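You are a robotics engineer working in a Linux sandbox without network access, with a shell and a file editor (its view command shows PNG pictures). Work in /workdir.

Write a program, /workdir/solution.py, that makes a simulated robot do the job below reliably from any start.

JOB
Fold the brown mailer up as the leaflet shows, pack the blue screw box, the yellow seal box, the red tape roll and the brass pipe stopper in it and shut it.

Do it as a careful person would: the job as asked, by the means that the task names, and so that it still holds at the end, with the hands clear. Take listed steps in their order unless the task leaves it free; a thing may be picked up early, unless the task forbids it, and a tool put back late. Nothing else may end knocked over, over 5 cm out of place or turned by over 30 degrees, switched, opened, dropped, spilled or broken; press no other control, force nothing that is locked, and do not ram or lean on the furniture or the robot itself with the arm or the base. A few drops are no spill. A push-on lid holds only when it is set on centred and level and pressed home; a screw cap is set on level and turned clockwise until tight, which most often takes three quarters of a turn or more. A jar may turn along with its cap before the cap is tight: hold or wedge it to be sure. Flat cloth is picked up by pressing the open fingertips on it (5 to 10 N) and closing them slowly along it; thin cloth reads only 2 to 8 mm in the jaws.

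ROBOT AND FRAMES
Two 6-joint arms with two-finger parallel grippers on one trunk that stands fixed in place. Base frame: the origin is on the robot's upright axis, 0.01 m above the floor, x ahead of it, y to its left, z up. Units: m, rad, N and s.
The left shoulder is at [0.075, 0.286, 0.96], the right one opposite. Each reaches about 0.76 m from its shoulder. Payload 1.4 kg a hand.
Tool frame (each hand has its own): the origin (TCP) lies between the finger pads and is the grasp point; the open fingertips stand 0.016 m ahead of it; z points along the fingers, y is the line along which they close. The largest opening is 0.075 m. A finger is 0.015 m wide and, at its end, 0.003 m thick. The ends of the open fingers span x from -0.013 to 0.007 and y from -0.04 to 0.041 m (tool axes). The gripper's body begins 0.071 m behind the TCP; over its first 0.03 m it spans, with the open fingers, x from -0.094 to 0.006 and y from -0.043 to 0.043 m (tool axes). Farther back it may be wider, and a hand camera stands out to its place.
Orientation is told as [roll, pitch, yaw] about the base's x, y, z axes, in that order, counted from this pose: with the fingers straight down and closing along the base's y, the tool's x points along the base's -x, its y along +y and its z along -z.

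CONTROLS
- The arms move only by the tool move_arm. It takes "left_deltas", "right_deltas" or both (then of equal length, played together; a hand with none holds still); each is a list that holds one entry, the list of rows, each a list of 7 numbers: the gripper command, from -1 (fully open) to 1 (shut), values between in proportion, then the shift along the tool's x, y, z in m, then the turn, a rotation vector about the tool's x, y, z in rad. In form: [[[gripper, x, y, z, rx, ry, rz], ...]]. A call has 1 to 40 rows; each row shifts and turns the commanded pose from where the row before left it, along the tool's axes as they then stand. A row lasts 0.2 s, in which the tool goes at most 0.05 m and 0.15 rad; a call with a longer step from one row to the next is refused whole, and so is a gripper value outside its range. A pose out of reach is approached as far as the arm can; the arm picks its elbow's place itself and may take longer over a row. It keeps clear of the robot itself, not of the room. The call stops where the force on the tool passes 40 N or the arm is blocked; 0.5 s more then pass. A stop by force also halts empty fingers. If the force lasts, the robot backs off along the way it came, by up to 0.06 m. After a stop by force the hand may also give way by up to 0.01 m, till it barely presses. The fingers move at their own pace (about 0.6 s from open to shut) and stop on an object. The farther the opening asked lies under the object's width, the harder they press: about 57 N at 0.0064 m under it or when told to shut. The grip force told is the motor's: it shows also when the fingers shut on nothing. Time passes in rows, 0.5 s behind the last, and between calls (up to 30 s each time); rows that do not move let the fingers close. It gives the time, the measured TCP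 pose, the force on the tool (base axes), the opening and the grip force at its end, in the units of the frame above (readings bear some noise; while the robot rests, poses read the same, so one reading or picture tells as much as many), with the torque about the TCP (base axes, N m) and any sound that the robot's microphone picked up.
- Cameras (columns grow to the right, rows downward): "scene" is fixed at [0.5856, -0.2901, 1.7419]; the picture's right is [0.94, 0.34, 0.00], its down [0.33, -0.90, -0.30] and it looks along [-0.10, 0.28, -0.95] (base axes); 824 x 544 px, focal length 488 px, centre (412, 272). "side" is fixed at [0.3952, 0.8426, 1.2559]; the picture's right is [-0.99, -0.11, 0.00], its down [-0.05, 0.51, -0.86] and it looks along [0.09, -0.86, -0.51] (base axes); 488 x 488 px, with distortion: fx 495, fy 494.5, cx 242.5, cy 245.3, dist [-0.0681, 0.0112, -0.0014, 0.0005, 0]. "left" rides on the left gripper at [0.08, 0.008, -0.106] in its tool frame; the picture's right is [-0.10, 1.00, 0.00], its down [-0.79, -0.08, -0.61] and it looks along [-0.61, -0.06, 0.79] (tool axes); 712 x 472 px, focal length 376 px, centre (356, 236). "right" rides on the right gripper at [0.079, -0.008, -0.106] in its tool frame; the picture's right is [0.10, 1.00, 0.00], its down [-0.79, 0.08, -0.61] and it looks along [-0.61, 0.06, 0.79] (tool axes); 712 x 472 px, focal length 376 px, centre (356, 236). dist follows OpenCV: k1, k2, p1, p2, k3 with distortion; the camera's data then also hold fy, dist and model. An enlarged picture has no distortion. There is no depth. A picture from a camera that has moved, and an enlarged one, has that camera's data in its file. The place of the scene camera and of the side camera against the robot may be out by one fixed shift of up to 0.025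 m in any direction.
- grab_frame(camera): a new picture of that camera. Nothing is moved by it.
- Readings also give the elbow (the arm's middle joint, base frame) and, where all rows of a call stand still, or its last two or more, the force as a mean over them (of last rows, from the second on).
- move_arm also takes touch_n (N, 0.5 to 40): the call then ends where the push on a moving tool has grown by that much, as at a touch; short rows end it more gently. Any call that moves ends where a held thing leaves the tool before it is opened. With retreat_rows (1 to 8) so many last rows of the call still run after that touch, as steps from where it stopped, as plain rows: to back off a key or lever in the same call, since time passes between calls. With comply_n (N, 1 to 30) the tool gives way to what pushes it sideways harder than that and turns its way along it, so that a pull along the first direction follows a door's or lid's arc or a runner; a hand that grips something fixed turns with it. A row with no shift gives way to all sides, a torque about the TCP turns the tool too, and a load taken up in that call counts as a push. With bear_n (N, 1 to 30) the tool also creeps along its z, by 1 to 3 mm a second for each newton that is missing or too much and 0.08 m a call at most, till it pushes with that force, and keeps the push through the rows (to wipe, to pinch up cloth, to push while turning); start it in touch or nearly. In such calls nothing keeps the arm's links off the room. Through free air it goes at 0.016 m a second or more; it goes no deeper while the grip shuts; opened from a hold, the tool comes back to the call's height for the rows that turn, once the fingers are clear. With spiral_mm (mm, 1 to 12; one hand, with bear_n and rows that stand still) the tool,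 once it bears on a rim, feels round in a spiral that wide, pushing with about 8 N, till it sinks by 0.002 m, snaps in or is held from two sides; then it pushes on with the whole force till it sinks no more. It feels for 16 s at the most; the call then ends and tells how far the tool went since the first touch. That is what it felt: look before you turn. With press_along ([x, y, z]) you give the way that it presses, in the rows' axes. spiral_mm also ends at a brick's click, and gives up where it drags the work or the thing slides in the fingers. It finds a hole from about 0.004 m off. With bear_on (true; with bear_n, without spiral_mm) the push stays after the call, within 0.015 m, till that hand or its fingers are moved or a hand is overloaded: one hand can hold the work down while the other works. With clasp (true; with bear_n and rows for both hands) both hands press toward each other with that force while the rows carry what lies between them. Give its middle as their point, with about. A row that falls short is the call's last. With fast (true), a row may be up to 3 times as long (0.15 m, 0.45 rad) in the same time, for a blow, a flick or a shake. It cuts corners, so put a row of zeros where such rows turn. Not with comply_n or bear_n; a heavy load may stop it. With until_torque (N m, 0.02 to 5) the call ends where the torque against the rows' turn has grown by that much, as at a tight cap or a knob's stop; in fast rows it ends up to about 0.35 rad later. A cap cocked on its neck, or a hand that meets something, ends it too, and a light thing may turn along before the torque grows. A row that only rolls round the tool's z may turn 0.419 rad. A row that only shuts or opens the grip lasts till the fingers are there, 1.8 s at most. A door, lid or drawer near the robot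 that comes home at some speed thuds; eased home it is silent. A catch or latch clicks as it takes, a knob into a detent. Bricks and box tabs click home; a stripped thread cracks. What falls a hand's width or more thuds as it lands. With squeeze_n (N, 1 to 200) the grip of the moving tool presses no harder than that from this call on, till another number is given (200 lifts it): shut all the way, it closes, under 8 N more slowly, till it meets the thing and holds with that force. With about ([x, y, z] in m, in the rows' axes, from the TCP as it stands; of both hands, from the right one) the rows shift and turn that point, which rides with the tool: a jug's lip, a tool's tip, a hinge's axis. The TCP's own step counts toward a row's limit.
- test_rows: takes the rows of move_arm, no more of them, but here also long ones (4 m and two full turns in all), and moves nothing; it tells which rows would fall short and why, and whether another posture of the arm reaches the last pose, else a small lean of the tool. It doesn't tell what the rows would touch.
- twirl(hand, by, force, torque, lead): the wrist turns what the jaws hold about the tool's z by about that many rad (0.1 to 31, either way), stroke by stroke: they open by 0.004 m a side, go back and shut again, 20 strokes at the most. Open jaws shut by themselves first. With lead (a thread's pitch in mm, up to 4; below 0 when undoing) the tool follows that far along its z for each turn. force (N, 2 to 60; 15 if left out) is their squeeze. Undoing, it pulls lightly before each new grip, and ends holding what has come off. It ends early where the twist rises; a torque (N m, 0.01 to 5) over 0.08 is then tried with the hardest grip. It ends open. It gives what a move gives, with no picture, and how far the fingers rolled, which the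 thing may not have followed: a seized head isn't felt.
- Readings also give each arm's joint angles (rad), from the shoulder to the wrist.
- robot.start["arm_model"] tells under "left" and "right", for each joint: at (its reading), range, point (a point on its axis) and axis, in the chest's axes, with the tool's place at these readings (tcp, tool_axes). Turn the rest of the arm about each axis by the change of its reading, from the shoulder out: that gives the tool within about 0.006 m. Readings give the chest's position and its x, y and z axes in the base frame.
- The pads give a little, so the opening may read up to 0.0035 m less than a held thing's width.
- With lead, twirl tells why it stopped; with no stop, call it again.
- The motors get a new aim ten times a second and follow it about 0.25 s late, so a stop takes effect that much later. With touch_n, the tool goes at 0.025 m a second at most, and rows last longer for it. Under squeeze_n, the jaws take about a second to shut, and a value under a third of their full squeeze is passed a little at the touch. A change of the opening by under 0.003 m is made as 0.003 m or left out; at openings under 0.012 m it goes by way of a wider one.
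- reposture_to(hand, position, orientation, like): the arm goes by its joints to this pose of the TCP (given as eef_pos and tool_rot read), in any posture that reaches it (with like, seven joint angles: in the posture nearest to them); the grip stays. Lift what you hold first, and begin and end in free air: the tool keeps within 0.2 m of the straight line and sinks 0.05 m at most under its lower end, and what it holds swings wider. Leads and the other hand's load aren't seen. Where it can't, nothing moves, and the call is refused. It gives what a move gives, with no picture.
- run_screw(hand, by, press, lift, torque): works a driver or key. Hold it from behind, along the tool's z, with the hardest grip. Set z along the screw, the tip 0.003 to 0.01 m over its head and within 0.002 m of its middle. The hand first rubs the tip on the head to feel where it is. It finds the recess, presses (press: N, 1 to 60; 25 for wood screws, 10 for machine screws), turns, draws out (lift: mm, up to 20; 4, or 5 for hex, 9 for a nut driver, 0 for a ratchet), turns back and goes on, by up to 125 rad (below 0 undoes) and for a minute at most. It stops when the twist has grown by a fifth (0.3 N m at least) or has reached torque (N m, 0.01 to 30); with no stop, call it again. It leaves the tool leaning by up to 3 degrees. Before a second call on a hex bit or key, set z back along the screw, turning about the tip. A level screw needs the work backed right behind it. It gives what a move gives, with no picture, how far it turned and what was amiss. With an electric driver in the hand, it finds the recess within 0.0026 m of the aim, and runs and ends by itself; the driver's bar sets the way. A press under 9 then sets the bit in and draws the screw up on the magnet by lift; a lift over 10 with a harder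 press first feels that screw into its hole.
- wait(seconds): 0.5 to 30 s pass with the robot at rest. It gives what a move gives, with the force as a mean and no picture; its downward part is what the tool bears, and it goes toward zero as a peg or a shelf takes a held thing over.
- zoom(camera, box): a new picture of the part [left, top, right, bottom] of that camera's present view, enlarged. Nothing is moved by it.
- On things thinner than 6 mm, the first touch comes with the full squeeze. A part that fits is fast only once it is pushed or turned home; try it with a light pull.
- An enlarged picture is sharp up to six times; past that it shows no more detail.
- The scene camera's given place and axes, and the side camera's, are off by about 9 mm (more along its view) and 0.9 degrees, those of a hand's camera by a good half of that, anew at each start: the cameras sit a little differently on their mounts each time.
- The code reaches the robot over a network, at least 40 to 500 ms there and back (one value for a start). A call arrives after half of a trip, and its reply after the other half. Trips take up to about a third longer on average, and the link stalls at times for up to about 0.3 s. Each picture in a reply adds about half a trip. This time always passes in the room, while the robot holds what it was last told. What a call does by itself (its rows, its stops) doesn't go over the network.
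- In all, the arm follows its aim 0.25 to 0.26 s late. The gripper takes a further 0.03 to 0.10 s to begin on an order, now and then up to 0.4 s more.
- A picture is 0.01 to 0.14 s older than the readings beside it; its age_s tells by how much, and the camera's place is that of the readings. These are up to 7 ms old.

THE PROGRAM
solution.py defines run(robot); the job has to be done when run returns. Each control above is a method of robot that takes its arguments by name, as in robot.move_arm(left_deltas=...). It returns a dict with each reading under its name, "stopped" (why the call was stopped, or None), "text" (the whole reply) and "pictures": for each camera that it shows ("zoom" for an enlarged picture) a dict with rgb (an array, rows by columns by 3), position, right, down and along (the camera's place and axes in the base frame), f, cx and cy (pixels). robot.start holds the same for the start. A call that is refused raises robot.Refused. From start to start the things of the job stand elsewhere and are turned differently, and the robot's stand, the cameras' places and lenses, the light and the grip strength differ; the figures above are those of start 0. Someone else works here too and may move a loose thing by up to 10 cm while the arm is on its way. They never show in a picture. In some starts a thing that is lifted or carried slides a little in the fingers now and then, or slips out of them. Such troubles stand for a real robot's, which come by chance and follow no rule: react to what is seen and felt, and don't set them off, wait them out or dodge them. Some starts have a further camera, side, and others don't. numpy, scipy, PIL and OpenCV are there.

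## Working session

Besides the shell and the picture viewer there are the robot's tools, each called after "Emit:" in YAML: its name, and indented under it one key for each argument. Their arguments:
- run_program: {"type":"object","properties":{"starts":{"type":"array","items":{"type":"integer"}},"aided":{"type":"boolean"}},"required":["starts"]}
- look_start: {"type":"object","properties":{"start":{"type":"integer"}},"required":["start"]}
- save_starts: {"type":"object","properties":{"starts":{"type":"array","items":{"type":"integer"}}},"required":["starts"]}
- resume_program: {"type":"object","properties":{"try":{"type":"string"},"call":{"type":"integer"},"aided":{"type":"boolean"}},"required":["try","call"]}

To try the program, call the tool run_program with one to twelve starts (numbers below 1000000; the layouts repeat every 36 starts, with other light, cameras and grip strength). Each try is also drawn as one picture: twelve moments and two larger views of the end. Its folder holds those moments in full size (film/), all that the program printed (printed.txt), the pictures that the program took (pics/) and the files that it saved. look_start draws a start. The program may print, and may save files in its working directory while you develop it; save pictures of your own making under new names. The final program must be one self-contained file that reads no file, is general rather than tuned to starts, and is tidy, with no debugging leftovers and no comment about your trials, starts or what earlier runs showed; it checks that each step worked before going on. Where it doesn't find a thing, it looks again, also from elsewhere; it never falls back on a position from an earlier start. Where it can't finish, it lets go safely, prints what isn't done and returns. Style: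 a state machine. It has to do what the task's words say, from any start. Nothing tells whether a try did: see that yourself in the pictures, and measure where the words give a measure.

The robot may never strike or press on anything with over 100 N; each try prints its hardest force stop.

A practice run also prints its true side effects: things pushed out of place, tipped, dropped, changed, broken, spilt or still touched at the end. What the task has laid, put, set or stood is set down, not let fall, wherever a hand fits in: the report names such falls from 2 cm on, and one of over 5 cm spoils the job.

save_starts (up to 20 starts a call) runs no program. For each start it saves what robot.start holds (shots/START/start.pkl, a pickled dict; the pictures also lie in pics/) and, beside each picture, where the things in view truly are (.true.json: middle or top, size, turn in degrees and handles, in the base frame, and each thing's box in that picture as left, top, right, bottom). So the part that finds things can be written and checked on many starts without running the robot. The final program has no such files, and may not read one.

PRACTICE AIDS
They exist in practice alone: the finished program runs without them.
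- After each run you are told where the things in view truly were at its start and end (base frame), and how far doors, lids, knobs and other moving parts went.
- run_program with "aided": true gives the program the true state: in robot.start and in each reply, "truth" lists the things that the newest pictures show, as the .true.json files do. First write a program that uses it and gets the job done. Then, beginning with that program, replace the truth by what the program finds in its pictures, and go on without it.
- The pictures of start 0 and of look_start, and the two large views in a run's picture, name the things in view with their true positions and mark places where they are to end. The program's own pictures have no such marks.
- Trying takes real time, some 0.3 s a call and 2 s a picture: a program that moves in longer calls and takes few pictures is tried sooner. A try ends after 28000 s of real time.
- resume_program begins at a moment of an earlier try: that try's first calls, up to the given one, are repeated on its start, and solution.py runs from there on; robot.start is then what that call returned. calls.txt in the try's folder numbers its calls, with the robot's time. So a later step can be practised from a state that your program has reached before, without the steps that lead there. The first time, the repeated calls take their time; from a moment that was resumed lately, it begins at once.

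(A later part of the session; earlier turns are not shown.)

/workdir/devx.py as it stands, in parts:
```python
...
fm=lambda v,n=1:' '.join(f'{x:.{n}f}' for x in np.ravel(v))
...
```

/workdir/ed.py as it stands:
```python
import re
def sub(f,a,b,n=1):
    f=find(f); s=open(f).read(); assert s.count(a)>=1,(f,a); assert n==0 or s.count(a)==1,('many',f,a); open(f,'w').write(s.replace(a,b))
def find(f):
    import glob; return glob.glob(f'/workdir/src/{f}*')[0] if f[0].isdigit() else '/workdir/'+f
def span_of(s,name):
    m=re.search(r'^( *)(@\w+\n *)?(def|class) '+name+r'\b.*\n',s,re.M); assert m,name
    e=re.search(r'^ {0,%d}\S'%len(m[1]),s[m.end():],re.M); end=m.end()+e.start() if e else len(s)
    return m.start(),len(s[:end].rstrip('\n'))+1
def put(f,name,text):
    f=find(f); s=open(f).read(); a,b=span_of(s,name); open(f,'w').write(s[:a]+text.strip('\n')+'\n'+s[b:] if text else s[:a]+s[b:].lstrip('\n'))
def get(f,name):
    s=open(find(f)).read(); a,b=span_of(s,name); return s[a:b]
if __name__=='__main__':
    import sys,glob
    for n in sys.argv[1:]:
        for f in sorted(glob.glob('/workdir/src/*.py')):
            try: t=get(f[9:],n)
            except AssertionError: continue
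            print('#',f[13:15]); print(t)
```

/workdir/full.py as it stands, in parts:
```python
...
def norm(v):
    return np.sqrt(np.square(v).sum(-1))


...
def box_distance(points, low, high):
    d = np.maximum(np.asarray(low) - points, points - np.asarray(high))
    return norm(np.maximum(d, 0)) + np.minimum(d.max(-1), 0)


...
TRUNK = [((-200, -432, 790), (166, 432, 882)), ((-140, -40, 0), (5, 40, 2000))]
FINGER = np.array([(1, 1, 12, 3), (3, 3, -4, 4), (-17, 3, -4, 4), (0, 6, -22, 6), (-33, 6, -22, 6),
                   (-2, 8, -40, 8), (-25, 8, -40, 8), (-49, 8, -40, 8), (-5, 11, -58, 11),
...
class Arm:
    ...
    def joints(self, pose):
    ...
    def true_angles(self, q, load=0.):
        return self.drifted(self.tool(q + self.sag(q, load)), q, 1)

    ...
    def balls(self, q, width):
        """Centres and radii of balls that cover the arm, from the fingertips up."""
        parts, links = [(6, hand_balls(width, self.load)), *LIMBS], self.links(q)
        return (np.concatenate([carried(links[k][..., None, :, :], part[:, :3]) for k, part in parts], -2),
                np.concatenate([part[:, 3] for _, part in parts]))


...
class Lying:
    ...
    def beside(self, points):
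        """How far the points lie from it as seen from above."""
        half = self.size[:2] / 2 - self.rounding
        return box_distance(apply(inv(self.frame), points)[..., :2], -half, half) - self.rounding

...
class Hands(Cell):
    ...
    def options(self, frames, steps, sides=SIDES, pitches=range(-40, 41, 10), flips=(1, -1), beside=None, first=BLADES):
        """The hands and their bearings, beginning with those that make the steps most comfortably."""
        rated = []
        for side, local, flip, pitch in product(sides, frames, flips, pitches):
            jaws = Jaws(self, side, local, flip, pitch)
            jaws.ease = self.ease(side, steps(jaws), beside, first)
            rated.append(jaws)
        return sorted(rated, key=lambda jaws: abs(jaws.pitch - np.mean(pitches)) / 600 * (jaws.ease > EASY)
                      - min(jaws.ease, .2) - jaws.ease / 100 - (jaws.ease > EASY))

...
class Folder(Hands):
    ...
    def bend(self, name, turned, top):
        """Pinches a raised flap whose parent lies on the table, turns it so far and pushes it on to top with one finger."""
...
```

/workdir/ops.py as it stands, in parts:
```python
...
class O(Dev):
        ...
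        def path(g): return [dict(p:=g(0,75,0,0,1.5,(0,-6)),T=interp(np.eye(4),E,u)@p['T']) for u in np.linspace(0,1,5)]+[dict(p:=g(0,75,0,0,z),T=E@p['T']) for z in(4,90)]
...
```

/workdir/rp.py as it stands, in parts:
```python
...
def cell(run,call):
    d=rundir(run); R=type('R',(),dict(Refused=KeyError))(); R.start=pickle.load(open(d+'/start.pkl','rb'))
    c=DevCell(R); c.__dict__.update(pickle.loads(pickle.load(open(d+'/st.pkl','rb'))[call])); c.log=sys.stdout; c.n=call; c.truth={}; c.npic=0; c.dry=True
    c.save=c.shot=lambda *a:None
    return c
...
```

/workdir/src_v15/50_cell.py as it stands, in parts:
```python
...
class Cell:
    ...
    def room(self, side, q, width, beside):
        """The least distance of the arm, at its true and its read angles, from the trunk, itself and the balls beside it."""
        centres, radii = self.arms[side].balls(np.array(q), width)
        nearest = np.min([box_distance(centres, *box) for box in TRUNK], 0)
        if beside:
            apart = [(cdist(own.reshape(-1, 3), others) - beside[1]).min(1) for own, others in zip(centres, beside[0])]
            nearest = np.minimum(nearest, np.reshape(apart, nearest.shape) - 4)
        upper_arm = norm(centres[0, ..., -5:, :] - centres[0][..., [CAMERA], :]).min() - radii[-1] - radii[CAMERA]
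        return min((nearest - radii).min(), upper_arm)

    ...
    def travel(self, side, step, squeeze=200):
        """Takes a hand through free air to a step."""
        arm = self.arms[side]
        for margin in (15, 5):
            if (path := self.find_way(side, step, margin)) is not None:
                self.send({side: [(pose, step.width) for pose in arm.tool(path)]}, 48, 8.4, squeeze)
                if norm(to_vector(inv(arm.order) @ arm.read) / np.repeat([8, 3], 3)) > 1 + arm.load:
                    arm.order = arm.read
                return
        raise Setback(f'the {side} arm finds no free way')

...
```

```bash
cd /workdir && grep '==' runs/130_start1008/log.txt; ./sl 130_start1008 pack_goods 30 170; cat src/80_packing.py | sed -n 60,194p
```

```text
== 0 find_blank
== 23 centre_blank
== 52 calibrate_arms
== 101 lift_edges
== 162 stand_flaps
== 195 crease_back_wall
== 208 turn_front_ears
== 247 lock_right_wall
== 289 lock_left_wall
== 341 bring_tray
== 370 pack_goods
== 370 pack_goods
V66 c371 0.88/305 d -0 -0 0 -0 | 
grip blue screw box right 22 32 56 31.4 1.7 1.4 2.2 -4 d -1 -3 0
  c379 STOP stopped in row 9 (right hand): the held thing left the tool; the commanded pose is now the measured one
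!! 380 the right hand does not hold what it should
   at pack_goods settle pack lay expect
S67 c382 failed  @1 2 -1 y-0 t0
                                     first=ENDS)[:6]:
                if jaws.ease >= 0:
                    packed = stowed(*self.extent(jaws, thing).round())
                    steps, askew = self.setting(side, packed, jaws.pitch)
                    errands.append(Errand(min(jaws.ease, self.ease(side, steps), (ASKEW - askew) / 50),
                                          askew, jaws, packed, steps))
        self.handled = None
        return max(errands, key=lambda errand: min(errand.ease, 2 * EASY) - errand.askew / 1000)

    def with_tray_at(self, place):
        """The loose things as they lie once the tray has been drawn to this place."""
        tray = self.things[TRAY]
        return {name: thing.moved(place @ inv(tray.frame)) if tray.beside(thing.frame[:3, 3]) < 0 else thing
                for name, thing in self.things.items()}

    def tray_hand(self, goal):
        """The best hand, and its steps, to draw the tray to the goal by its rim."""
        tray, things = self.things[TRAY], self.things
        frames = [tray.frame @ turn(2, k * np.pi / 2) @ shift(tray.size[k % 2] / 2 - 1.5, part * tray.size[1 - k % 2])
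                  for k, part in product(range(4), (-.35, 0, .35))]
        frames = [inv(self.place) @ frame for frame in frames
                  if all(thing.beside(frame[:3, 3]) > 20 for thing in things.values() if thing is not tray)]
        self.things = {}
        jaws, path = self.towing(frames, tray.frame, goal, (90, 8, 24), False)
        self.things = things
        return jaws, path

    def last_look(self, side, name, height, over):
        """A thing as the hand that is to take it sees it from this height, or else from its step over the thing."""
        before = self.things[name]
        self.park(other(side))
        if not self.hover(side, before.frame[:3, 3], height):
            self.travel(side, replace(over, width=OPEN))
        thing = find_thing(self.view(side), KINDS[name], self.floor(name)) or self.search(name) and self.things[name]
        if not thing or norm(thing.frame[:3, 3] - before.frame[:3, 3]) > 25:
            raise Setback(f'the {name} is not where it was')
        return thing

    def draw_tray(self, goal):
        jaws, path = self.tray_hand(goal)
        self.p('tray', fm(self.things[TRAY].frame[:2,3],0), '->', fm(goal[:2,3],0), jaws.side, jaws.pitch, fm(jaws.ease,2))
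        if jaws.ease < 0:
            raise Setback('no hand can draw the tray')
        before = self.things[TRAY].frame
        off = (self.last_look(jaws.side, TRAY, 200, path[0]).frame - before)[:2, 3]
        self.p(' off', off)
        self.draw(jaws, [step.moved(shift(*off)) for step in path], 25)
        self.things = self.with_tray_at(goal)
        if not self.search(TRAY) or norm(self.things[TRAY].frame[:2, 3] - goal[:2, 3]) > 20:
            raise Setback('the tray did not come along')

    def fetch_tray(self):
        """Draws the tray near enough for a hand to take the goods on it, and moves the box out of the way of that."""
        def gap(place):
            points = apply(place @ inv(tray.frame), tray.outline())
            return min(OVERHANG - 5 - outside(self.table, points).max(),
                       np.inf if self.leaflet is None else outside(self.leaflet, points).min() - 40)

        def near(place):
            return all(norm((self.with_tray_at(place)[name].frame[:3, 3] - self.arms[side].shoulder)[:2]) < FAR
                       for name in goods)

        def rate():
            low = apply(self.place, self.rims()[self.rims()[:, 2] < 50])
            ease = min(tray.moved(between(tray.frame, goal, part) @ inv(tray.frame)).beside(low).min()
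                       for part in np.linspace(0, 1, 5)) / 100 - .1
            self.things, self.packed = self.with_tray_at(goal), dict(packed)
            for name in goods:
                if ease >= 0:
                    errand = self.errand(name, [side])
                    ease, self.packed[name] = min(ease, errand.ease), errand.packed
                    del self.things[name]
            self.things, self.packed = things, packed
            return ease if ease < 0 or near(tray.frame) else min(ease, self.tray_hand(goal)[0].ease)
        things, packed, tray = self.things, self.packed, self.things[TRAY]
        goods = [name for name in GOODS if name in things and tray.beside(things[name].frame[:3, 3]) < 0]
        for side, self.station in PACKING.items():
            for goal in free_places(tray.frame, tray.frame, gap, 3, fits=near):
                if rate() > TIGHT or self.bring(rate, TIGHT / 2, False):
                    if not near(tray.frame):
                        self.draw_tray(goal)
                    return
        raise Setback('there is no place for the tray within reach')

    def lay(self, jaws, path, squeeze):
        """Carries what the hand holds down these steps, lets go of it and comes back."""
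        held = jaws.arm.width
        self.travel(jaws.side, replace(path[0], width=0), squeeze)
        jaws.expect(held, 6)
        jaws.move([replace(step, width=0) for step in path[1:]], pace=10, squeeze=squeeze)
        jaws.expect(held, 6)
        jaws.arm.load = 0
        jaws.move(path[-1:] * 3 + path[::-1])

    def pack(self, name):
        """Takes a thing and sets it down in the box."""
        errand = self.within_reach(lambda: self.errand(name))
        jaws, side, arm = errand.jaws, errand.jaws.side, errand.jaws.arm
        thing = self.last_look(side, name, 100, self.taking(jaws, self.things[name])[0])
        turned = 0 if thing.rounding else (heading(thing.frame) - heading(jaws.frame) + 45) % 90 - 45
        jaws.local = inv(self.place) @ level(*thing.frame[:3, 3], heading(jaws.frame) + turned)
        size, squeeze, over = self.extent(jaws, thing), KINDS[name].squeeze, self.taking(jaws, thing)[1]
        self.travel(side, over)
        jaws.land(0, over.width, 0, 0, 0, AHEAD)
        path = self.taking(jaws, thing)
        jaws.move([path[2], replace(path[2], width=0)], squeeze=squeeze)
        self.p('grip', name, side, jaws.pitch, fm(size[:2],0), fm(arm.width), fm(jaws.tip()), fm(jaws.force()[2],0), 'd', fm(thing.frame[:3, 3] - self.things[name].frame[:3, 3],0))
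        jaws.expect(size[0], 9)
        arm.load = norm(size[:2]) / 2
        try:
            jaws.move([replace(step, width=0) for step in path[::-1]], squeeze=squeeze)
            self.lay(jaws, errand.steps, squeeze)
        except Setback:
            if arm.load and arm.width > 10:
                self.lay(jaws, path, squeeze)
            else:
                self.things[name] = thing.moved(shift(*(arm.pose() - thing.frame)[:2, 3]))
            raise
        self.see(f'set {to_vector(errand.packed.frame)[[0,1,5]]} {errand.askew:.0f}', cam=side)
        self.packed[name] = errand.packed
        del self.things[name]

    def settle(self, name):
        """Packs a thing, unless it has slipped into the box and lies well there, or out of sight or reach."""
        seen, thing = self.search(name), self.things.get(name)
        if thing and self.inside(thing.frame[:3, 3]):
            packed = thing.moved(inv(self.place))
            if not seen or box_distance(packed.outline()[:, :2], *STOWAGE).max() < 5 or self.errand(name).ease < TIGHT:
                self.packed[name] = packed
                del self.things[name]
                return
        if not seen:
            raise Setback(f'the {name} is not to be seen')
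        self.pack(name)
```

```bash
cd /workdir && ./rs 130/1001 161 lift_edges 2 turn_front_ears "c.verbose=1; c.let_go(); c.tries=1"
```

```text
(no output)
```

Emit:
resume_program:
  try: "130_start1001"
  call: 161
  aided: true

```text
start 1001: the program ran to its end; ended at 502 s after 24 calls; force stops 1, the hardest at 40 N; side effects: none; picture: runs/131_start1001/film.png
truly, at the start (base frame, m): brown mailer middle [0.365, 0.048, 0.746], turned -21.0 degrees; blue screw box middle [0.683, -0.183, 0.756], turned 4.0 degrees; brown mailer inside top [0.367, 0.052, 0.747], turned -21.0 degrees; yellow seal box middle [0.621, -0.127, 0.756], turned 4.0 degrees; red tape roll middle [0.619, -0.249, 0.756], turned 0.0 degrees; brass pipe stopper middle [0.693, -0.256, 0.758], turned 0.0 degrees; brown mailer left outer wall middle [0.248, 0.094, 0.746], turned to -0.0 degrees (shut 90.0, open 0.0); brown mailer left front ear middle [0.226, 0.008, 0.746], turned to -0.0 degrees (shut 90.0, open 0.0); brown mailer left wall top middle [0.215, 0.107, 0.746], turned to 0.0 degrees (shut 90.0, open 0.0); brown mailer left inner wall middle [0.182, 0.119, 0.746], turned to 0.0 degrees (shut 90.0, open 0.0); brown mailer front wall middle [0.333, -0.035, 0.746], turned to 0.0 degrees (shut 90.0, open 0.0); brown mailer left back ear middle [0.29, 0.171, 0.746], turned to 0.0 degrees (shut 90.0, open 0.0); brown mailer back wall middle [0.398, 0.131, 0.746], turned to -0.0 degrees (shut 90.0, open 0.0); brown mailer left lid wing middle [0.331, 0.251, 0.746], turned to 0.0 degrees (shut 90.0, open 0.0); brown mailer right front ear middle [0.441, -0.075, 0.746], turned to -0.0 degrees (shut 90.0, open 0.0); brown mailer right outer wall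 middle [0.483, 0.002, 0.746], turned to -0.0 degrees (shut 90.0, open 0.0)
truly, at the end (base frame, m): brown mailer middle [0.359, 0.057, 0.746], turned -50.0 degrees; blue screw box middle [0.683, -0.183, 0.756], turned 4.0 degrees; brown mailer inside top [0.362, 0.059, 0.747], turned -50.0 degrees; yellow seal box middle [0.621, -0.127, 0.756], turned 4.0 degrees; red tape roll middle [0.619, -0.249, 0.756], turned 0.0 degrees; brass pipe stopper middle [0.693, -0.256, 0.758], turned 0.0 degrees; brown mailer left inner wall middle [0.234, 0.207, 0.756], turned to 17.3 degrees (shut 90.0, open 0.0); brown mailer left wall top middle [0.256, 0.181, 0.746], turned to -0.4 degrees (shut 90.0, open 0.0); brown mailer left back ear middle [0.354, 0.199, 0.757], turned to 25.0 degrees (shut 90.0, open 0.0); brown mailer left outer wall middle [0.278, 0.153, 0.746], turned to 0.2 degrees (shut 90.0, open 0.0); brown mailer left lid wing middle [0.427, 0.251, 0.746], turned to 0.5 degrees (shut 90.0, open 0.0); brown mailer left front ear middle [0.221, 0.091, 0.761], turned to 0.0 degrees (shut 90.0, open 0.0); brown mailer back wall middle [0.428, 0.114, 0.746], turned to 0.0 degrees (shut 90.0, open 0.0); brown mailer lid middle [0.495, 0.17, 0.746], turned to -0.0 degrees (shut 90.0, open 0.0); brown mailer tuck flap middle [0.559, 0.223, 0.746], turned to 0.1 degrees (shut 90.0, open 0.0); brown mailer front wall middle [0.294, 0.002, 0.762], turned to 29.0 degrees (shut 90.0, open 0.0)
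truly, parts that move: brown mailer left outer wall turns from 90 (shut) to 0 (open) degrees: -0 at the start, -0 to 0.3 on the way, 0.2 at the end; brown mailer left front ear turns from 90 (shut) to 0 (open) degrees: -0 at the start, -0 to -0 on the way, 0 at the end; brown mailer left wall top turns from 90 (shut) to 0 (open) degrees: 0 at the start, -0.5 to 0.2 on the way, -0.4 at the end; brown mailer left inner wall turns from 90 (shut) to 0 (open) degrees: 0 at the start, 0 to 43.8 on the way, 17.3 at the end; brown mailer front wall turns from 90 (shut) to 0 (open) degrees: 0 at the start, 0 to 55.4 on the way, 29 at the end; brown mailer left back ear turns from 90 (shut) to 0 (open) degrees: 0 at the start, 0 to 50.8 on the way, 25 at the end; brown mailer back wall turns from 90 (shut) to 0 (open) degrees: -0 at the start, -0.1 to -0 on the way, 0 at the end; brown mailer left lid wing turns from 90 (shut) to 0 (open) degrees: 0 at the start, 0 to 0.5 on the way, 0.5 at the end
Setback in stand_flaps: a pose was out of reach
Setback in stand_flaps: a pose was out of reach
```

```bash
cd /workdir && ./sl 131_start1001 lift_edges 100 190
```

```text
== 164 lift_edges
V0 c165 0.99/572 d -1 3 -1 0 fw=9/50 | lbe25 liw17
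choose left -1 0 30 -56 0 ease 0.36
V1 c167 0.94/134 d 2 -1 1 0 | fw11 rbe25 riw24
 c168 land in -5.6 -0.4 9.9 out 67.7 6.7 a-2.5 w73.4 F -1 -0 1
 c169 land in -4.2 -0.4 1.4 out 68.9 -1.4 a-2.2 w73.1 F -3 -2 7
 c170 lift in -3.4 1.8 1.5 out 69.6 -1.2 a-2.2 w73.1 F -3 1 28
 c171 lift in -3.5 0.8 -0.5 out 63.1 -3.3 a-2.4 w66.7 F -0 1 24
 c172 lift in 1.6 -0.4 1.3 out 46.1 41.2 a41.9 w59.7 F 5 3 23
 c174 lift in -8.6 -0.1 68.9 out 65.9 69.4 a0.4 w74.5 F -0 1 -0
V2 c175 0.91/141 d -1 -1 1 -0 fw=28/32 | fw29 rbe25 riw24
== 175 stand_flaps
V3 c177 0.98/564 d -2 3 -2 0 | lbe25 liw17
choose left -1 -14 -90 80 0 ease 0.16
  c178 !! left hand out of reach, approached as far as the arm can: row 17 (row 17: the arm would meet the robot's body; short by 0.005 m and 0.087 rad)
!! 178 a pose was out of reach
   at stand_flaps stand bend pinch travel send send
S4 c179 failed fw29 lbe25 liw17 @1 -0 -1 y0 t0
== 182 stand_flaps
V5 c183 0.99/568 d 0 0 -0 0 lbe=31/43 | lbe25 liw17
choose left -1 -14 -90 80 0 ease 0.16
  c184 !! left hand out of reach, approached as far as the arm can: row 17 (row 17: the arm would meet the robot's body; short by 0.004 m and 0.07 rad)
!! 184 a pose was out of reach
   at stand_flaps stand bend pinch travel send send
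S6 c185 failed fw29 lbe25 liw17 @1 -0 -1 y0 t0
```

```bash
cd /workdir && cat rp.py | head -30; cat > /tmp/a.py <<'E'
import sys; sys.path.insert(0,'/workdir')
from rp import *
c=cell('131/1001',177)
c.p=print
got={}
def send(orders,*a):
    got.update(orders); raise Halt
c.send=send
try: c.bend('left back ear',128,158)
except Halt: pass
a=c.arms['left']
print(len(got['left']))
for i,(p,w) in enumerate(got['left']):
    q=a.joints(p); t=a.true_angles(q)
    out=[]
    for qq in (q,t):
        ce,r=a.balls(qq,w); d=np.min([box_distance(ce,*b) for b in TRUNK],0)-r
        out.append(f'{d.min():.0f}/{d.argmin()} {fm(ce[d.argmin()],0)}')
    print(i,fm(q/DEG,0),fm(p[:3,3],0),w,out)
print(a.offset/DEG,a.drift, len(r))
E
python3 /tmp/a.py
```

```text
"""c,v=rp(run,call): the cell just before a picture call of a run, and that view; c.tr = truth"""
import sys; sys.path.insert(0,'/workdir')
from devx import *
import glob
from model import sheet
def pics(run):
    d=rundir(run); calls=[int(l.split()[0]) for l in open(d+'/calls.txt') if l.split()[-1] in('zoom','grab_frame')]
    fs=sorted(glob.glob(d+'/pics/*.png'),key=lambda f:int(os.path.basename(f).split('_')[0]))
    return dict(zip(calls[::-1],fs[::-1]))
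def cell(run,call):
    d=rundir(run); R=type('R',(),dict(Refused=KeyError))(); R.start=pickle.load(open(d+'/start.pkl','rb'))
    c=DevCell(R); c.__dict__.update(pickle.loads(pickle.load(open(d+'/st.pkl','rb'))[call])); c.log=sys.stdout; c.n=call; c.truth={}; c.npic=0; c.dry=True
    c.save=c.shot=lambda *a:None
    return c
def rp(run,call):
    c=cell(run,call-1); f=pics(run)[call]; kind=f.split('_')[-1][:-4]
    p=json.load(open(f[:-4]+'.json')); p['rgb']=cv2.imread(f)[...,::-1].copy()
    c.robot.zoom=c.robot.grab_frame=lambda **k:dict(pictures={kind:p},text='')
    return c,(c.view('scene',[0]*4) if kind=='zoom' else c.view(kind))
choose left -1 -14 -90 80 0 ease 0.16
47
0 -63 -37 131 76 90 76 162 406 977 49.97240043764002 ['76/1 147 388 961', '76/1 157 382 961']
1 -61 -36 131 75 90 72 166 406 973 49.97240043764002 ['71/1 148 389 956', '71/1 158 383 956']
2 -59 -36 132 73 91 68 169 405 968 49.97240043764002 ['67/1 150 391 952', '67/1 159 384 952']
3 -57 -35 132 71 91 64 173 404 964 49.97240043764002 ['62/1 152 392 947', '62/1 161 386 947']
4 -55 -34 133 69 91 60 176 403 959 49.97240043764002 ['58/1 154 393 943', '57/1 163 387 942']
5 -53 -33 134 68 91 56 179 401 954 49.97240043764002 ['53/1 157 395 938', '53/1 165 388 938']
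6 -50 -32 134 66 91 52 183 400 950 49.97240043764002 ['49/1 159 396 934', '48/1 167 390 933']
7 -48 -32 135 64 92 48 186 399 945 49.97240043764002 ['45/1 162 398 930', '44/1 169 392 929']
8 -46 -31 135 62 92 44 189 398 940 49.97240043764002 ['40/1 165 399 925', '39/1 172 393 924']
9 -44 -30 136 61 92 40 192 397 936 49.97240043764002 ['36/1 168 401 921', '35/1 174 395 919']
10 -42 -29 137 59 92 36 195 396 931 49.97240043764002 ['32/1 172 403 916', '32/1 178 397 915']
11 -40 -28 137 57 92 32 199 395 926 49.97240043764002 ['29/1 176 404 912', '29/1 181 399 910']
12 -38 -28 138 55 93 28 202 394 922 49.97240043764002 ['26/1 180 406 908', '28/1 185 400 906']
13 -36 -27 139 54 93 24 205 393 917 49.97240043764002 ['26/1 185 407 904', '28/1 189 402 902']
14 -34 -26 139 52 93 21 209 392 913 49.97240043764002 ['26/1 190 409 900', '29/1 194 403 897']
15 -32 -25 140 50 93 17 213 391 908 49.97240043764002 ['29/1 195 410 896', '32/1 199 405 893']
16 -30 -24 140 49 93 13 216 390 904 49.97240043764002 ['33/1 200 410 892', '35/3 198 404 904']
17 -28 -24 141 47 94 9 220 388 899 49.97240043764002 ['36/3 200 408 903', '38/3 204 404 900']
18 -26 -23 142 45 94 5 224 387 895 49.97240043764002 ['40/3 207 409 899', '42/3 210 405 896']
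19 -23 -22 142 43 94 1 229 385 891 49.97240043764002 ['45/3 213 409 895', '47/3 216 405 892']
20 -21 -21 143 42 94 -3 233 384 886 49.97240043764002 ['51/3 220 408 892', '53/3 223 405 889']
21 -19 -20 143 40 94 -7 238 382 882 49.97240043764002 ['58/3 227 408 888', '59/7 228 406 903']
22 -17 -19 144 38 95 -11 242 380 878 49.97240043764002 ['60/53 127 352 966', '61/53 130 355 967']
23 -15 -19 145 36 95 -15 247 377 874 49.97240043764002 ['56/53 130 359 962', '57/53 133 362 963']
24 -13 -18 145 35 95 -19 252 374 871 49.97240043764002 ['53/53 134 366 959', '53/53 137 369 959']
25 -11 -17 146 33 95 -23 257 371 867 49.97240043764002 ['50/53 139 373 956', '49/53 143 376 955']
26 -9 -16 146 31 95 -27 263 368 863 49.97240043764002 ['47/53 146 379 953', '46/53 149 383 952']
27 -7 -15 147 29 96 -31 268 364 860 49.97240043764002 ['45/53 153 385 951', '43/53 157 389 949']
28 -5 -15 148 28 96 -35 273 360 857 49.97240043764002 ['42/53 161 390 948', '41/53 165 394 947']
29 -3 -14 148 26 96 -39 278 355 853 49.97240043764002 ['40/53 170 394 946', '39/53 174 398 944']
30 -1 -13 149 24 96 -43 284 350 850 49.97240043764002 ['40/53 180 397 945', '39/53 184 401 942']
31 1 -12 150 23 97 -47 289 345 847 49.97240043764002 ['42/53 190 399 943', '41/53 195 403 940']
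32 4 -11 150 21 97 -51 294 339 844 49.97240043764002 ['45/53 201 400 942', '45/53 206 404 939']
33 6 -11 151 19 97 -55 299 332 842 49.97240043764002 ['51/53 212 399 941', '51/53 217 404 937']
34 8 -10 151 17 97 -59 303 326 839 49.97240043764002 ['58/53 224 398 940', '59/53 229 403 936']
35 10 -9 152 16 97 -63 308 318 836 49.97240043764002 ['66/53 235 395 940', '68/53 241 400 935']
36 12 -8 153 14 98 -67 312 310 834 49.97240043764002 ['71/24 249 295 889', '73/24 251 299 887']
37 14 -7 153 12 98 -71 316 302 831 49.97240043764002 ['74/24 251 292 886', '75/24 253 296 884']
38 16 -7 154 10 98 -75 319 293 829 49.97240043764002 ['76/24 254 288 883', '78/28 256 208 881']
39 18 -6 154 9 98 -79 322 284 827 49.97240043764002 ['72/28 250 200 876', '72/28 250 204 876']
40 20 -5 155 7 98 -83 325 274 825 49.97240043764002 ['66/28 244 196 872', '66/28 244 201 871']
41 22 -4 156 5 99 -87 327 265 823 49.97240043764002 ['60/28 238 193 867', '61/28 239 199 866']
42 24 -3 156 3 99 -91 328 254 821 49.97240043764002 ['55/28 233 191 862', '55/28 233 196 862']
43 26 -3 157 2 99 -95 329 244 819 49.97240043764002 ['50/28 228 188 858', '50/28 228 194 857']
44 28 -2 157 -0 99 -98 329 233 817 49.97240043764002 ['45/28 223 187 853', '45/28 223 193 853']
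45 31 -1 158 -2 99 -102 329 222 816 49.97240043764002 ['40/28 218 185 849', '40/28 218 192 849']
46 33 -0 159 -4 100 -106 328 211 814 49.97240043764002 ['35/28 213 184 845', '36/28 214 191 845']
[-0.3 -0.5  0.3  0.9 -2.2 -0.8] [8.9 4.3 0.8] 72
```

```bash
cd /workdir && cat >> /tmp/a.py <<'E'
print('-----')
for i,(p,w) in list(enumerate(got['left']))[10:26]:
    q=a.joints(p); ce,r=a.balls(q,w)
    h=norm((ce[:54]-a.shoulder)[:,:2])
    print(i,'cam',fm(ce[53],0),f'axis {h[53]:.0f}','upper',fm(norm(ce[-5:]-ce[53]).min()-r[-1]-r[53],0), 'others',fm((h-r[:54])[:53].min(),0),(h-r[:54])[:53].argmin())
c2=cell('131/1001',178); a2=c2.arms['left']; print(fm(a2.joints(a2.read)/DEG,1), fm(a2.read[:3,3],0))
E
python3 /tmp/a.py | sed -n '/-----/,$p'; ls runs/131_start1001/ runs/131_start1001/pics; python3 crop.py 2>&1 | tail -1; cat crop.py; grep -n PARKED src/*.py
```

```text
-----
10 cam 162 289 1027 axis 103 upper 55 others 99 52
11 cam 156 290 1021 axis 96 upper 49 others 96 52
12 cam 149 292 1015 axis 90 upper 43 others 92 52
13 cam 143 295 1009 axis 84 upper 39 others 90 52
14 cam 138 300 1004 axis 78 upper 36 others 87 52
15 cam 134 304 998 axis 74 upper 34 others 86 52
16 cam 130 310 993 axis 71 upper 34 others 85 52
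17 cam 127 316 988 axis 69 upper 34 others 85 52
18 cam 125 323 983 axis 69 upper 37 others 86 52
19 cam 124 330 978 axis 70 upper 40 others 88 52
20 cam 124 337 974 axis 74 upper 45 others 91 52
21 cam 125 344 970 axis 78 upper 50 others 94 52
22 cam 127 352 966 axis 84 upper 57 others 99 52
23 cam 130 359 962 axis 91 upper 64 others 104 52
24 cam 134 366 959 axis 99 upper 71 others 109 52
25 cam 139 373 956 axis 108 upper 79 others 115 52
-31.6 -25.1 139.9 50.2 93.1 16.1 213 390 907
runs/131_start1001/:
calls.txt
film
film.png
log.txt
pics
printed.txt
r0.pkl
r0.png
r1.pkl
r1.png
r2.pkl
r2.png
r3.pkl
r3.png
r4.pkl
r4.png
r5.pkl
r5.png
r6.pkl
r6.png
solution.py
st.pkl
start.pkl
v0.png
v1.png
v2.png
v3.png
v4.png
v5.png
v6.png

runs/131_start1001/pics:
198_zoom.json
198_zoom.png
203_zoom.json
203_zoom.png
205_left.json
205_left.png
214_left.json
214_left.png
216_zoom.json
216_zoom.png
218_zoom.json
218_zoom.png
222_zoom.json
222_zoom.png
225_zoom.json
225_zoom.png
IndexError: list index out of range
"""crop.py RUN|- scale idx:x0,y0,x1,y1 ... -> pics/m.png (brightened)"""
import sys,glob,cv2,numpy as np
a=sys.argv[1:]
d=sorted(glob.glob('/workdir/runs/*'))[-1] if a[0]=='-' else glob.glob('/workdir/runs/%03d_start%s'%(int(a[0].split('/')[0]),(a[0]+'/*').split('/')[1]))[0]
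out=[]
for s in a[2:]:
    i,b=s.split(':'); x0,y0,x1,y1=map(int,b.split(','))
    im=cv2.imread(f'{d}/r{i}.png' if i.isdigit() else f'{d}/{i}')[y0:y1,x0:x1]
    out.append(cv2.resize((255*(im/255.)**.7).astype(np.uint8),None,fx=float(a[1]),fy=float(a[1]),interpolation=cv2.INTER_CUBIC))
h=max(o.shape[0] for o in out)
cv2.imwrite('/workdir/pics/m.png',np.hstack([np.pad(o,((0,h-o.shape[0]),(0,4),(0,0))) for o in out]))
src/50_cell.py:3:PARKED = np.array([-65, -38, 130, 78, 90, 80]) * DEG       # folded up over the trunk
src/50_cell.py:170:            if abs(arm.joints(arm.read) - PARKED).max() > .15:
src/50_cell.py:171:                self.travel(arm.side, Step(arm.tool(arm.true_angles(PARKED)), OPEN))
src/90_job.py:177:            if abs(arm.joints(arm.read) - PARKED).max() > .15:
```

View /workdir/runs/131_start1001/film.png

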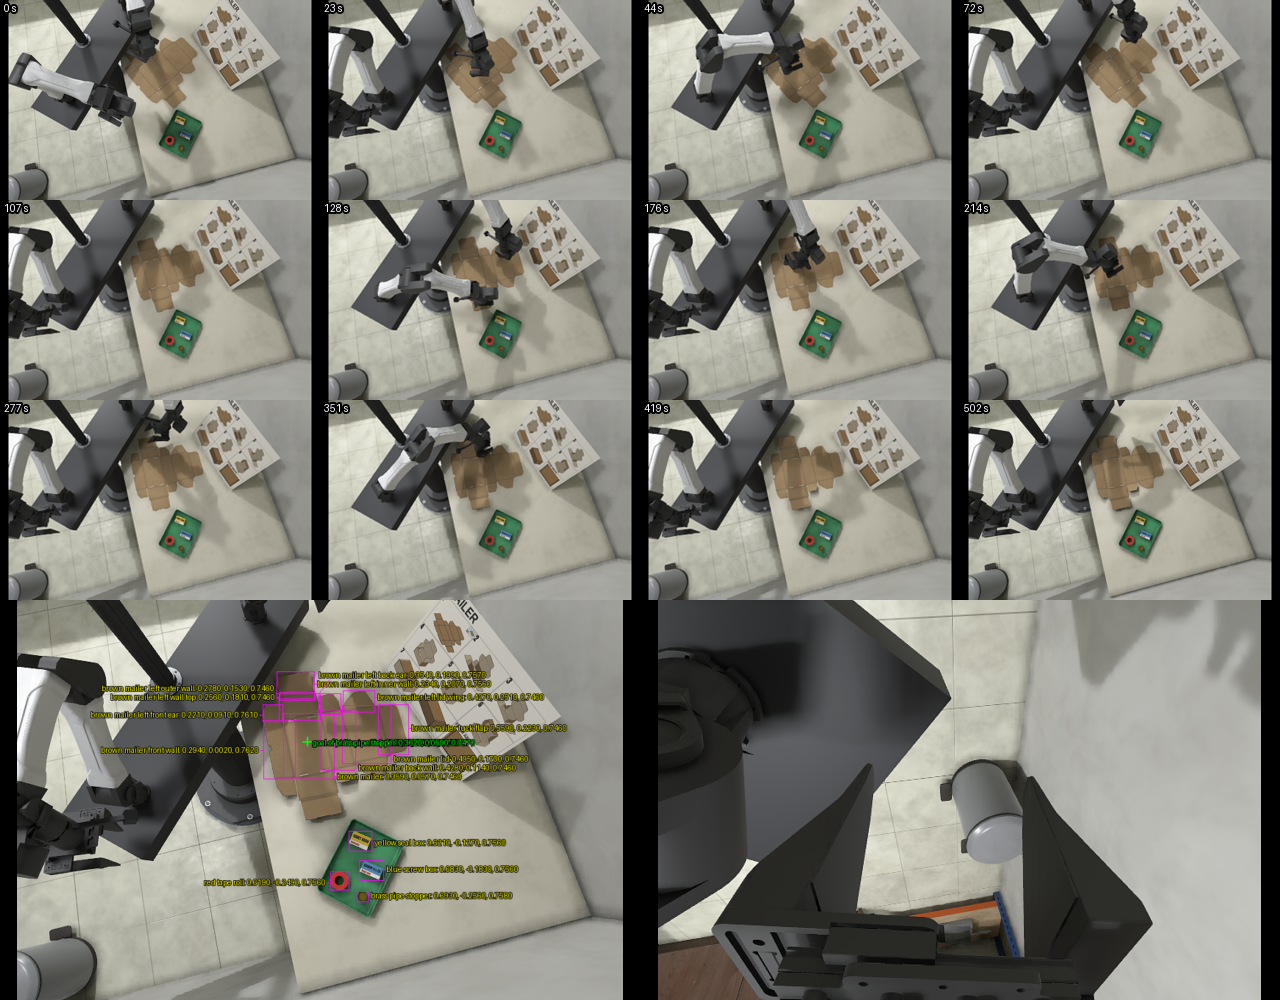

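```bash
cd /workdir && python3 - <<'E'
from ed import *
sub('50',"""        upper_arm = norm(centres[0, ..., -5:, :] - centres[0][..., [CAMERA], :]).min() - radii[-1] - radii[CAMERA]
        return min((nearest - radii).min(), upper_arm)""","""        camera = centres[..., [CAMERA], :]
        own = min(norm(centres[0, ..., -5:, :] - camera[0]).min() - radii[-1],
                  norm(camera - self.arms[side].shoulder).min() - SHOULDER)
        return min((nearest - radii).min(), own - radii[CAMERA])""")
sub('50',"for own, others in zip(centres, beside[0])]","for mine, others in zip(centres, beside[0])]")
sub('50',"cdist(own.reshape(-1, 3), others)","cdist(mine.reshape(-1, 3), others)")
sub('20',"""FINGER = np.array""","""SHOULDER = 62       # radius of its housing
FINGER = np.array""")
sub('50',"for margin in (15, 5):","for margin in (15 + 10 * self.tries, 15, 5)[not self.tries:]:")
E
grep -n "tries" src/*.py; sed -n 1,60p src/50_cell.py
```

```text
src/50_cell.py:162:        for margin in (15 + 10 * self.tries, 15, 5)[not self.tries:]:
src/90_job.py:19:    tries = 0       # of the present state that have failed
src/90_job.py:23:        if self.tries and 'back wall' in folds:
src/90_job.py:25:        self.locate(folds if self.tries else None)
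src/90_job.py:51:            self.locate({name: range(0, 112, 4)} if self.tries or self.angles.get(name, 0) > 60 else None)
src/90_job.py:125:            if self.home is None or not self.tries and self.tray_offset() > 40:     # someone has moved it
src/90_job.py:189:                state, self.tries = state(), 0
src/90_job.py:194:                self.tries += 1
src/90_job.py:195:                if self.tries == TRIES:
# ---------------------------------------------------------------- moving and looking

PARKED = np.array([-65, -38, 130, 78, 90, 80]) * DEG       # folded up over the trunk
LEAFLET = 290       # height of the leaflet, which leans back on its stand


def other(side):
    return SIDES[side == 'left']


class Cell:
    """The robot at the table, and what it knows about the mailer."""

    def __init__(self, robot):
        self.robot = robot
        self.arms = {side: Arm(side, robot.start) for side in SIDES}
        self.place = level(380, 0, 750, 0)      # the middle of the arms' reach: where the search begins
        self.height = self.place[2, 3]
        self.angles = {}
        self.things, self.packed = {}, {}       # the loose things by name: on the table, and in the mailer's frame
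        self.handled = None                     # the one that a hand is meant to touch
        self.leaflet = self.table = None        # fences round the leaflet and round what is known to be table
        self.lean = np.zeros(3)                 # of the leaflet
        self.scene_error = np.eye(4)
        self.tints = dict.fromkeys(robot.start['pictures'], 0)
        self.shots = []
        self.heard = ''

    def call(self, name, **arguments):
        reply = getattr(self.robot, name)(**arguments)
        self.heard += str(reply.get('heard', ''))
        for side, arm in self.arms.items():
            if side + '_eef_pos' in reply:
                arm.note(reply)
        return reply

    def send(self, orders, pace, spin, squeeze):
        """Plays lists of (pose, opening), one for each hand, with at most pace and spin to a row."""
        marks = {side: [(self.arms[side].order, None)] for side in orders}
        for k in range(max(map(len, orders.values()))):
            goals = {side: path[min(k, len(path) - 1)] for side, path in orders.items()}
            ways = [to_vector(inv(marks[side][-1][0]) @ goals[side][0]) for side in orders]
            count = int(max(max(norm(way[:3]) / pace, norm(way[3:]) / spin) for way in ways) - 1e-6) + 1
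            for side, (pose, opening) in goals.items():
                marks[side] += [(between(marks[side][-1][0], pose, (i + 1) / count), opening) for i in range(count)]
        rows = {side + '_deltas': [[[float(np.clip(1 - 2 * opening / OPEN, -1, 1)),
                                     *(to_vector(inv(last) @ pose) * np.repeat([.001, DEG], 3)).tolist()]
                                    for (last, _), (pose, opening) in zip(path, path[1:41])]]
                for side, path in marks.items()}
        reply = self.call('move_arm', **rows, squeeze_n=squeeze)
        trouble = reply['stopped'] or 'out of reach' in reply['text'] and 'a pose was out of reach'
        eased = (not any(arm.load for arm in self.arms.values())        # card that gives way feels like a loss
                 and re.search(r'row (\d+).*left the tool', trouble or ''))
        done = int(eased[1]) if eased else 40
        rest = {side: path[done + 1:] or path[-1:] for side, path in marks.items()}
        for side, arm in self.arms.items():
            if side in marks:
                arm.order, arm.opening = marks[side][:done + 1][-1]
                arm.squeeze = squeeze
            if reply['stopped'] or trouble and side in marks:
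```

```bash
cd /workdir && python3 - <<'E'
from ed import *
sub('90',"    tries = 0       # of the present state that have failed\n","")
sub('50',"""        self.heard = ''

    def call""","""        self.heard = ''
        self.tries = 0                          # of the present piece of work that have failed

    def call""")
sub('60',"""        \"\"\"The hands and their bearings, beginning with those that make the steps most comfortably.\"\"\"
        rated = []
""","""        \"\"\"The hands and their bearings, the most comfortable first; repeated setbacks shuffle the easy ones.\"\"\"
        def awkward(jaws):
            if jaws.ease <= EASY:
                return 1 - jaws.ease
            return (abs(jaws.pitch - np.mean(pitches)) / 600 - min(jaws.ease, .2) - jaws.ease / 100
                    + chance.uniform(0, .1) * (self.tries > 1))
        rated, chance = [], np.random.default_rng(self.tries)
""")
sub('60',"""        return sorted(rated, key=lambda jaws: abs(jaws.pitch - np.mean(pitches)) / 600 * (jaws.ease > EASY)
                      - min(jaws.ease, .2) - jaws.ease / 100 - (jaws.ease > EASY))""","""        return sorted(rated, key=awkward)""")
E
./rs 131/1001 175 stand_flaps 2 crease_back_wall "c.verbose=0; c.tries=0"
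```

```text
(no output)
```

Emit:
resume_program:
  try: "131_start1001"
  call: 175
  aided: true

```text
start 1001: the program ran to its end; ended at 659 s after 49 calls; force stops 0; side effects: none; picture: runs/132_start1001/film.png
truly, at the start (base frame, m): brown mailer middle [0.365, 0.048, 0.746], turned -21.0 degrees; blue screw box middle [0.683, -0.183, 0.756], turned 4.0 degrees; brown mailer inside top [0.367, 0.052, 0.747], turned -21.0 degrees; yellow seal box middle [0.621, -0.127, 0.756], turned 4.0 degrees; red tape roll middle [0.619, -0.249, 0.756], turned 0.0 degrees; brass pipe stopper middle [0.693, -0.256, 0.758], turned 0.0 degrees; brown mailer left outer wall middle [0.248, 0.094, 0.746], turned to -0.0 degrees (shut 90.0, open 0.0); brown mailer left front ear middle [0.226, 0.008, 0.746], turned to -0.0 degrees (shut 90.0, open 0.0); brown mailer left wall top middle [0.215, 0.107, 0.746], turned to 0.0 degrees (shut 90.0, open 0.0); brown mailer left inner wall middle [0.182, 0.119, 0.746], turned to 0.0 degrees (shut 90.0, open 0.0); brown mailer front wall middle [0.333, -0.035, 0.746], turned to 0.0 degrees (shut 90.0, open 0.0); brown mailer left back ear middle [0.29, 0.171, 0.746], turned to 0.0 degrees (shut 90.0, open 0.0); brown mailer back wall middle [0.398, 0.131, 0.746], turned to -0.0 degrees (shut 90.0, open 0.0); brown mailer left lid wing middle [0.331, 0.251, 0.746], turned to 0.0 degrees (shut 90.0, open 0.0); brown mailer right front ear middle [0.441, -0.075, 0.746], turned to -0.0 degrees (shut 90.0, open 0.0); brown mailer right outer wall middle [0.483, 0.002, 0.746], turned to -0.0 degrees (shut 90.0, open 0.0)
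truly, at the end (base frame, m): brown mailer middle [0.399, 0.042, 0.746], turned -61.0 degrees; blue screw box middle [0.683, -0.183, 0.756], turned 4.0 degrees; brown mailer inside top [0.402, 0.044, 0.747], turned -61.0 degrees; yellow seal box middle [0.621, -0.127, 0.756], turned 4.0 degrees; red tape roll middle [0.619, -0.249, 0.756], turned 0.0 degrees; brass pipe stopper middle [0.693, -0.256, 0.758], turned 0.0 degrees; brown mailer front wall middle [0.347, 0.014, 0.778], turned to 86.0 degrees (shut 90.0, open 0.0); brown mailer right front ear middle [0.4, -0.089, 0.777], turned to -9.2 degrees (shut 90.0, open 0.0); brown mailer left front ear middle [0.288, 0.112, 0.777], turned to -9.2 degrees (shut 90.0, open 0.0); brown mailer right outer wall middle [0.46, -0.068, 0.746], turned to 0.1 degrees (shut 90.0, open 0.0); brown mailer right back ear middle [0.517, 0.01, 0.771], turned to 99.4 degrees (shut 90.0, open 0.0); brown mailer back wall middle [0.477, 0.085, 0.746], turned to -0.0 degrees (shut 90.0, open 0.0); brown mailer right wall top middle [0.477, -0.099, 0.746], turned to 0.2 degrees (shut 90.0, open 0.0); brown mailer left outer wall middle [0.338, 0.152, 0.746], turned to 0.0 degrees (shut 90.0, open 0.0); brown mailer left back ear middle [0.434, 0.16, 0.771], turned to 98.3 degrees (shut 90.0, open 0.0); brown mailer right inner wall middle [0.493, -0.128, 0.759], turned to 23.4 degrees (shut 90.0, open 0.0)
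truly, parts that move: brown mailer left outer wall turns from 90 (shut) to 0 (open) degrees: -0 at the start, -0 to 0.3 on the way, 0 at the end; brown mailer left front ear turns from 90 (shut) to 0 (open) degrees: -0 at the start, -22.1 to -0 on the way, -9.2 at the end; brown mailer left wall top turns from 90 (shut) to 0 (open) degrees: 0 at the start, -0.5 to 0 on the way, -0.4 at the end; brown mailer left inner wall turns from 90 (shut) to 0 (open) degrees: 0 at the start, 0 to 17.7 on the way, 17.7 at the end; brown mailer front wall turns from 90 (shut) to 0 (open) degrees: 0 at the start, 0 to 146.1 on the way, 86 at the end; brown mailer left back ear turns from 90 (shut) to 0 (open) degrees: 0 at the start, 0 to 165.3 on the way, 98.3 at the end; brown mailer back wall turns from 90 (shut) to 0 (open) degrees: -0 at the start, -0.2 to 1.3 on the way, -0 at the end; brown mailer left lid wing turns from 90 (shut) to 0 (open) degrees: 0 at the start, 0 to 0.5 on the way, 0.5 at the end
The mailer is folded, packed and shut.
```

```bash
cd /workdir && ./sl 132_start1001 stand_flaps 100 150; ./rs 130/1008 382 pack_goods 3 "" "c.verbose=1; c.let_go(); c.tries=1"
```

```text
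== 175 stand_flaps
V0 c177 0.98/564 d -2 3 -2 0 | lbe25 liw17
choose left -1 -14 -90 80 0 ease 0.16
S1 c185 bent fw29 lbe165 liw17 rbe25 @14 -4 -1 y1 t0
V2 c187 0.79/148 d 17 -2 1 2 lbe=99/27 | fw29 lbe99 liw17
V3 c190 0.99/555 d -0 -2 -1 -0 | lbe99 liw17
choose right -1 28 90 80 0 ease 0.30
S4 c197 bent fw29 lbe98 rbe167 riw23 @-10 -0 -1 y-1 t0
V5 c199 0.89/187 d -18 1 -2 -2 rbe=101/19 | fw29 lbe98 rbe100 riw23
V6 c201 0.99/563 d -2 -1 2 0 | lbe98 liw18
bring 353 57 -50 -> 395 46 -62 0.15
slide 1 0.26 (array([-60., 175.]), -15) (array([130.,   0.]), -15)
V7 c215 0.99/564 d 5 1 -0 1 | lbe98 liw18
choose left -1 28 30 -56 0 ease 0.17
S8 c222 bent fw146 lbe98 lfe-22 rbe99 rfe-22 riw23 @-0 4 -1 y-0 t0
V9 c224 0.83/133 d -0 -2 1 -0 fw=85/19 | fw86 lbe98 lfe-9 rbe99 rfe-9 riw23
== 224 <lambda>
```

Emit:
resume_program:
  try: "130_start1008"
  call: 382
  aided: true

```text
start 1008: the program ran to its end; ended at 1619 s after 142 calls; force stops 0; side effects: none; picture: runs/133_start1008/film.png
truly, at the start (base frame, m): brown mailer middle [0.387, 0.088, 0.747], turned -18.0 degrees; blue screw box middle [0.653, -0.206, 0.758], turned -65.0 degrees; brown mailer inside top [0.388, 0.092, 0.749], turned -18.0 degrees; yellow seal box middle [0.685, -0.127, 0.758], turned -65.0 degrees; red tape roll middle [0.57, -0.169, 0.758], turned -69.0 degrees; brass pipe stopper middle [0.589, -0.241, 0.76], turned -69.0 degrees; brown mailer left outer wall middle [0.267, 0.126, 0.747], turned to -0.0 degrees (shut 90.0, open 0.0); brown mailer left front ear middle [0.251, 0.039, 0.747], turned to -0.0 degrees (shut 90.0, open 0.0); brown mailer left wall top middle [0.232, 0.137, 0.747], turned to 0.0 degrees (shut 90.0, open 0.0); brown mailer front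 wall middle [0.36, 0.004, 0.747], turned to 0.0 degrees (shut 90.0, open 0.0); brown mailer left back ear middle [0.304, 0.206, 0.747], turned to 0.0 degrees (shut 90.0, open 0.0); brown mailer back wall middle [0.414, 0.173, 0.747], turned to -0.0 degrees (shut 90.0, open 0.0); brown mailer left inner wall middle [0.199, 0.148, 0.747], turned to 0.0 degrees (shut 90.0, open 0.0); brown mailer right outer wall middle [0.507, 0.05, 0.747], turned to -0.0 degrees (shut 90.0, open 0.0); brown mailer left lid wing middle [0.339, 0.288, 0.747], turned to 0.0 degrees (shut 90.0, open 0.0); brown mailer right front ear middle [0.47, -0.03, 0.747], turned to -0.0 degrees (shut 90.0, open 0.0)
truly, at the end (base frame, m): brown mailer middle [0.361, 0.046, 0.747], turned -97.0 degrees; blue screw box middle [0.389, 0.089, 0.757], turned 172.0 degrees; brown mailer inside top [0.365, 0.045, 0.749], turned -97.0 degrees; yellow seal box middle [0.381, 0.005, 0.757], turned -6.0 degrees; red tape roll middle [0.343, 0.052, 0.757], turned -106.0 degrees; brass pipe stopper middle [0.337, 0.004, 0.759], turned -66.0 degrees; brown mailer left front ear middle [0.339, 0.139, 0.779], turned to 89.5 degrees (shut 90.0, open 0.0); brown mailer left wall top middle [0.371, 0.136, 0.812], turned to 89.8 degrees (shut 90.0, open 0.0); brown mailer left outer wall middle [0.371, 0.139, 0.78], turned to 89.6 degrees (shut 90.0, open 0.0); brown mailer left inner wall middle [0.371, 0.132, 0.78], turned to 89.6 degrees (shut 90.0, open 0.0); brown mailer left lid wing middle [0.371, 0.122, 0.787], turned to 103.2 degrees (shut 90.0, open 0.0); brown mailer left back ear middle [0.402, 0.132, 0.778], turned to 89.5 degrees (shut 90.0, open 0.0); brown mailer right wall top middle [0.351,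 -0.044, 0.812], turned to 88.8 degrees (shut 90.0, open 0.0); brown mailer front wall middle [0.304, 0.052, 0.779], turned to 89.3 degrees (shut 90.0, open 0.0); brown mailer tuck flap middle [0.307, 0.052, 0.779], turned to 88.3 degrees (shut 90.0, open 0.0); brown mailer right front ear middle [0.319, -0.04, 0.779], turned to 89.5 degrees (shut 90.0, open 0.0)
truly, parts that move: brown mailer left outer wall turns from 90 (shut) to 0 (open) degrees: -0 at the start, -0.2 to 90.5 on the way, 89.6 at the end; brown mailer left front ear turns from 90 (shut) to 0 (open) degrees: -0 at the start, -24.2 to 159.6 on the way, 89.5 at the end; brown mailer left wall top turns from 90 (shut) to 0 (open) degrees: 0 at the start, -3.5 to 91.2 on the way, 89.8 at the end; brown mailer front wall turns from 90 (shut) to 0 (open) degrees: 0 at the start, 0 to 146.8 on the way, 89.3 at the end; brown mailer left back ear turns from 90 (shut) to 0 (open) degrees: 0 at the start, 0 to 160.1 on the way, 89.5 at the end; brown mailer back wall turns from 90 (shut) to 0 (open) degrees: -0 at the start, -0.2 to 91.1 on the way, 91.1 at the end; brown mailer left inner wall turns from 90 (shut) to 0 (open) degrees: 0 at the start, 0 to 136.2 on the way, 89.6 at the end; brown mailer right outer wall turns from 90 (shut) to 0 (open) degrees: -0 at the start, -0.1 to 90.5 on the way, 89.6 at the end
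The mailer is folded, packed and shut.
```

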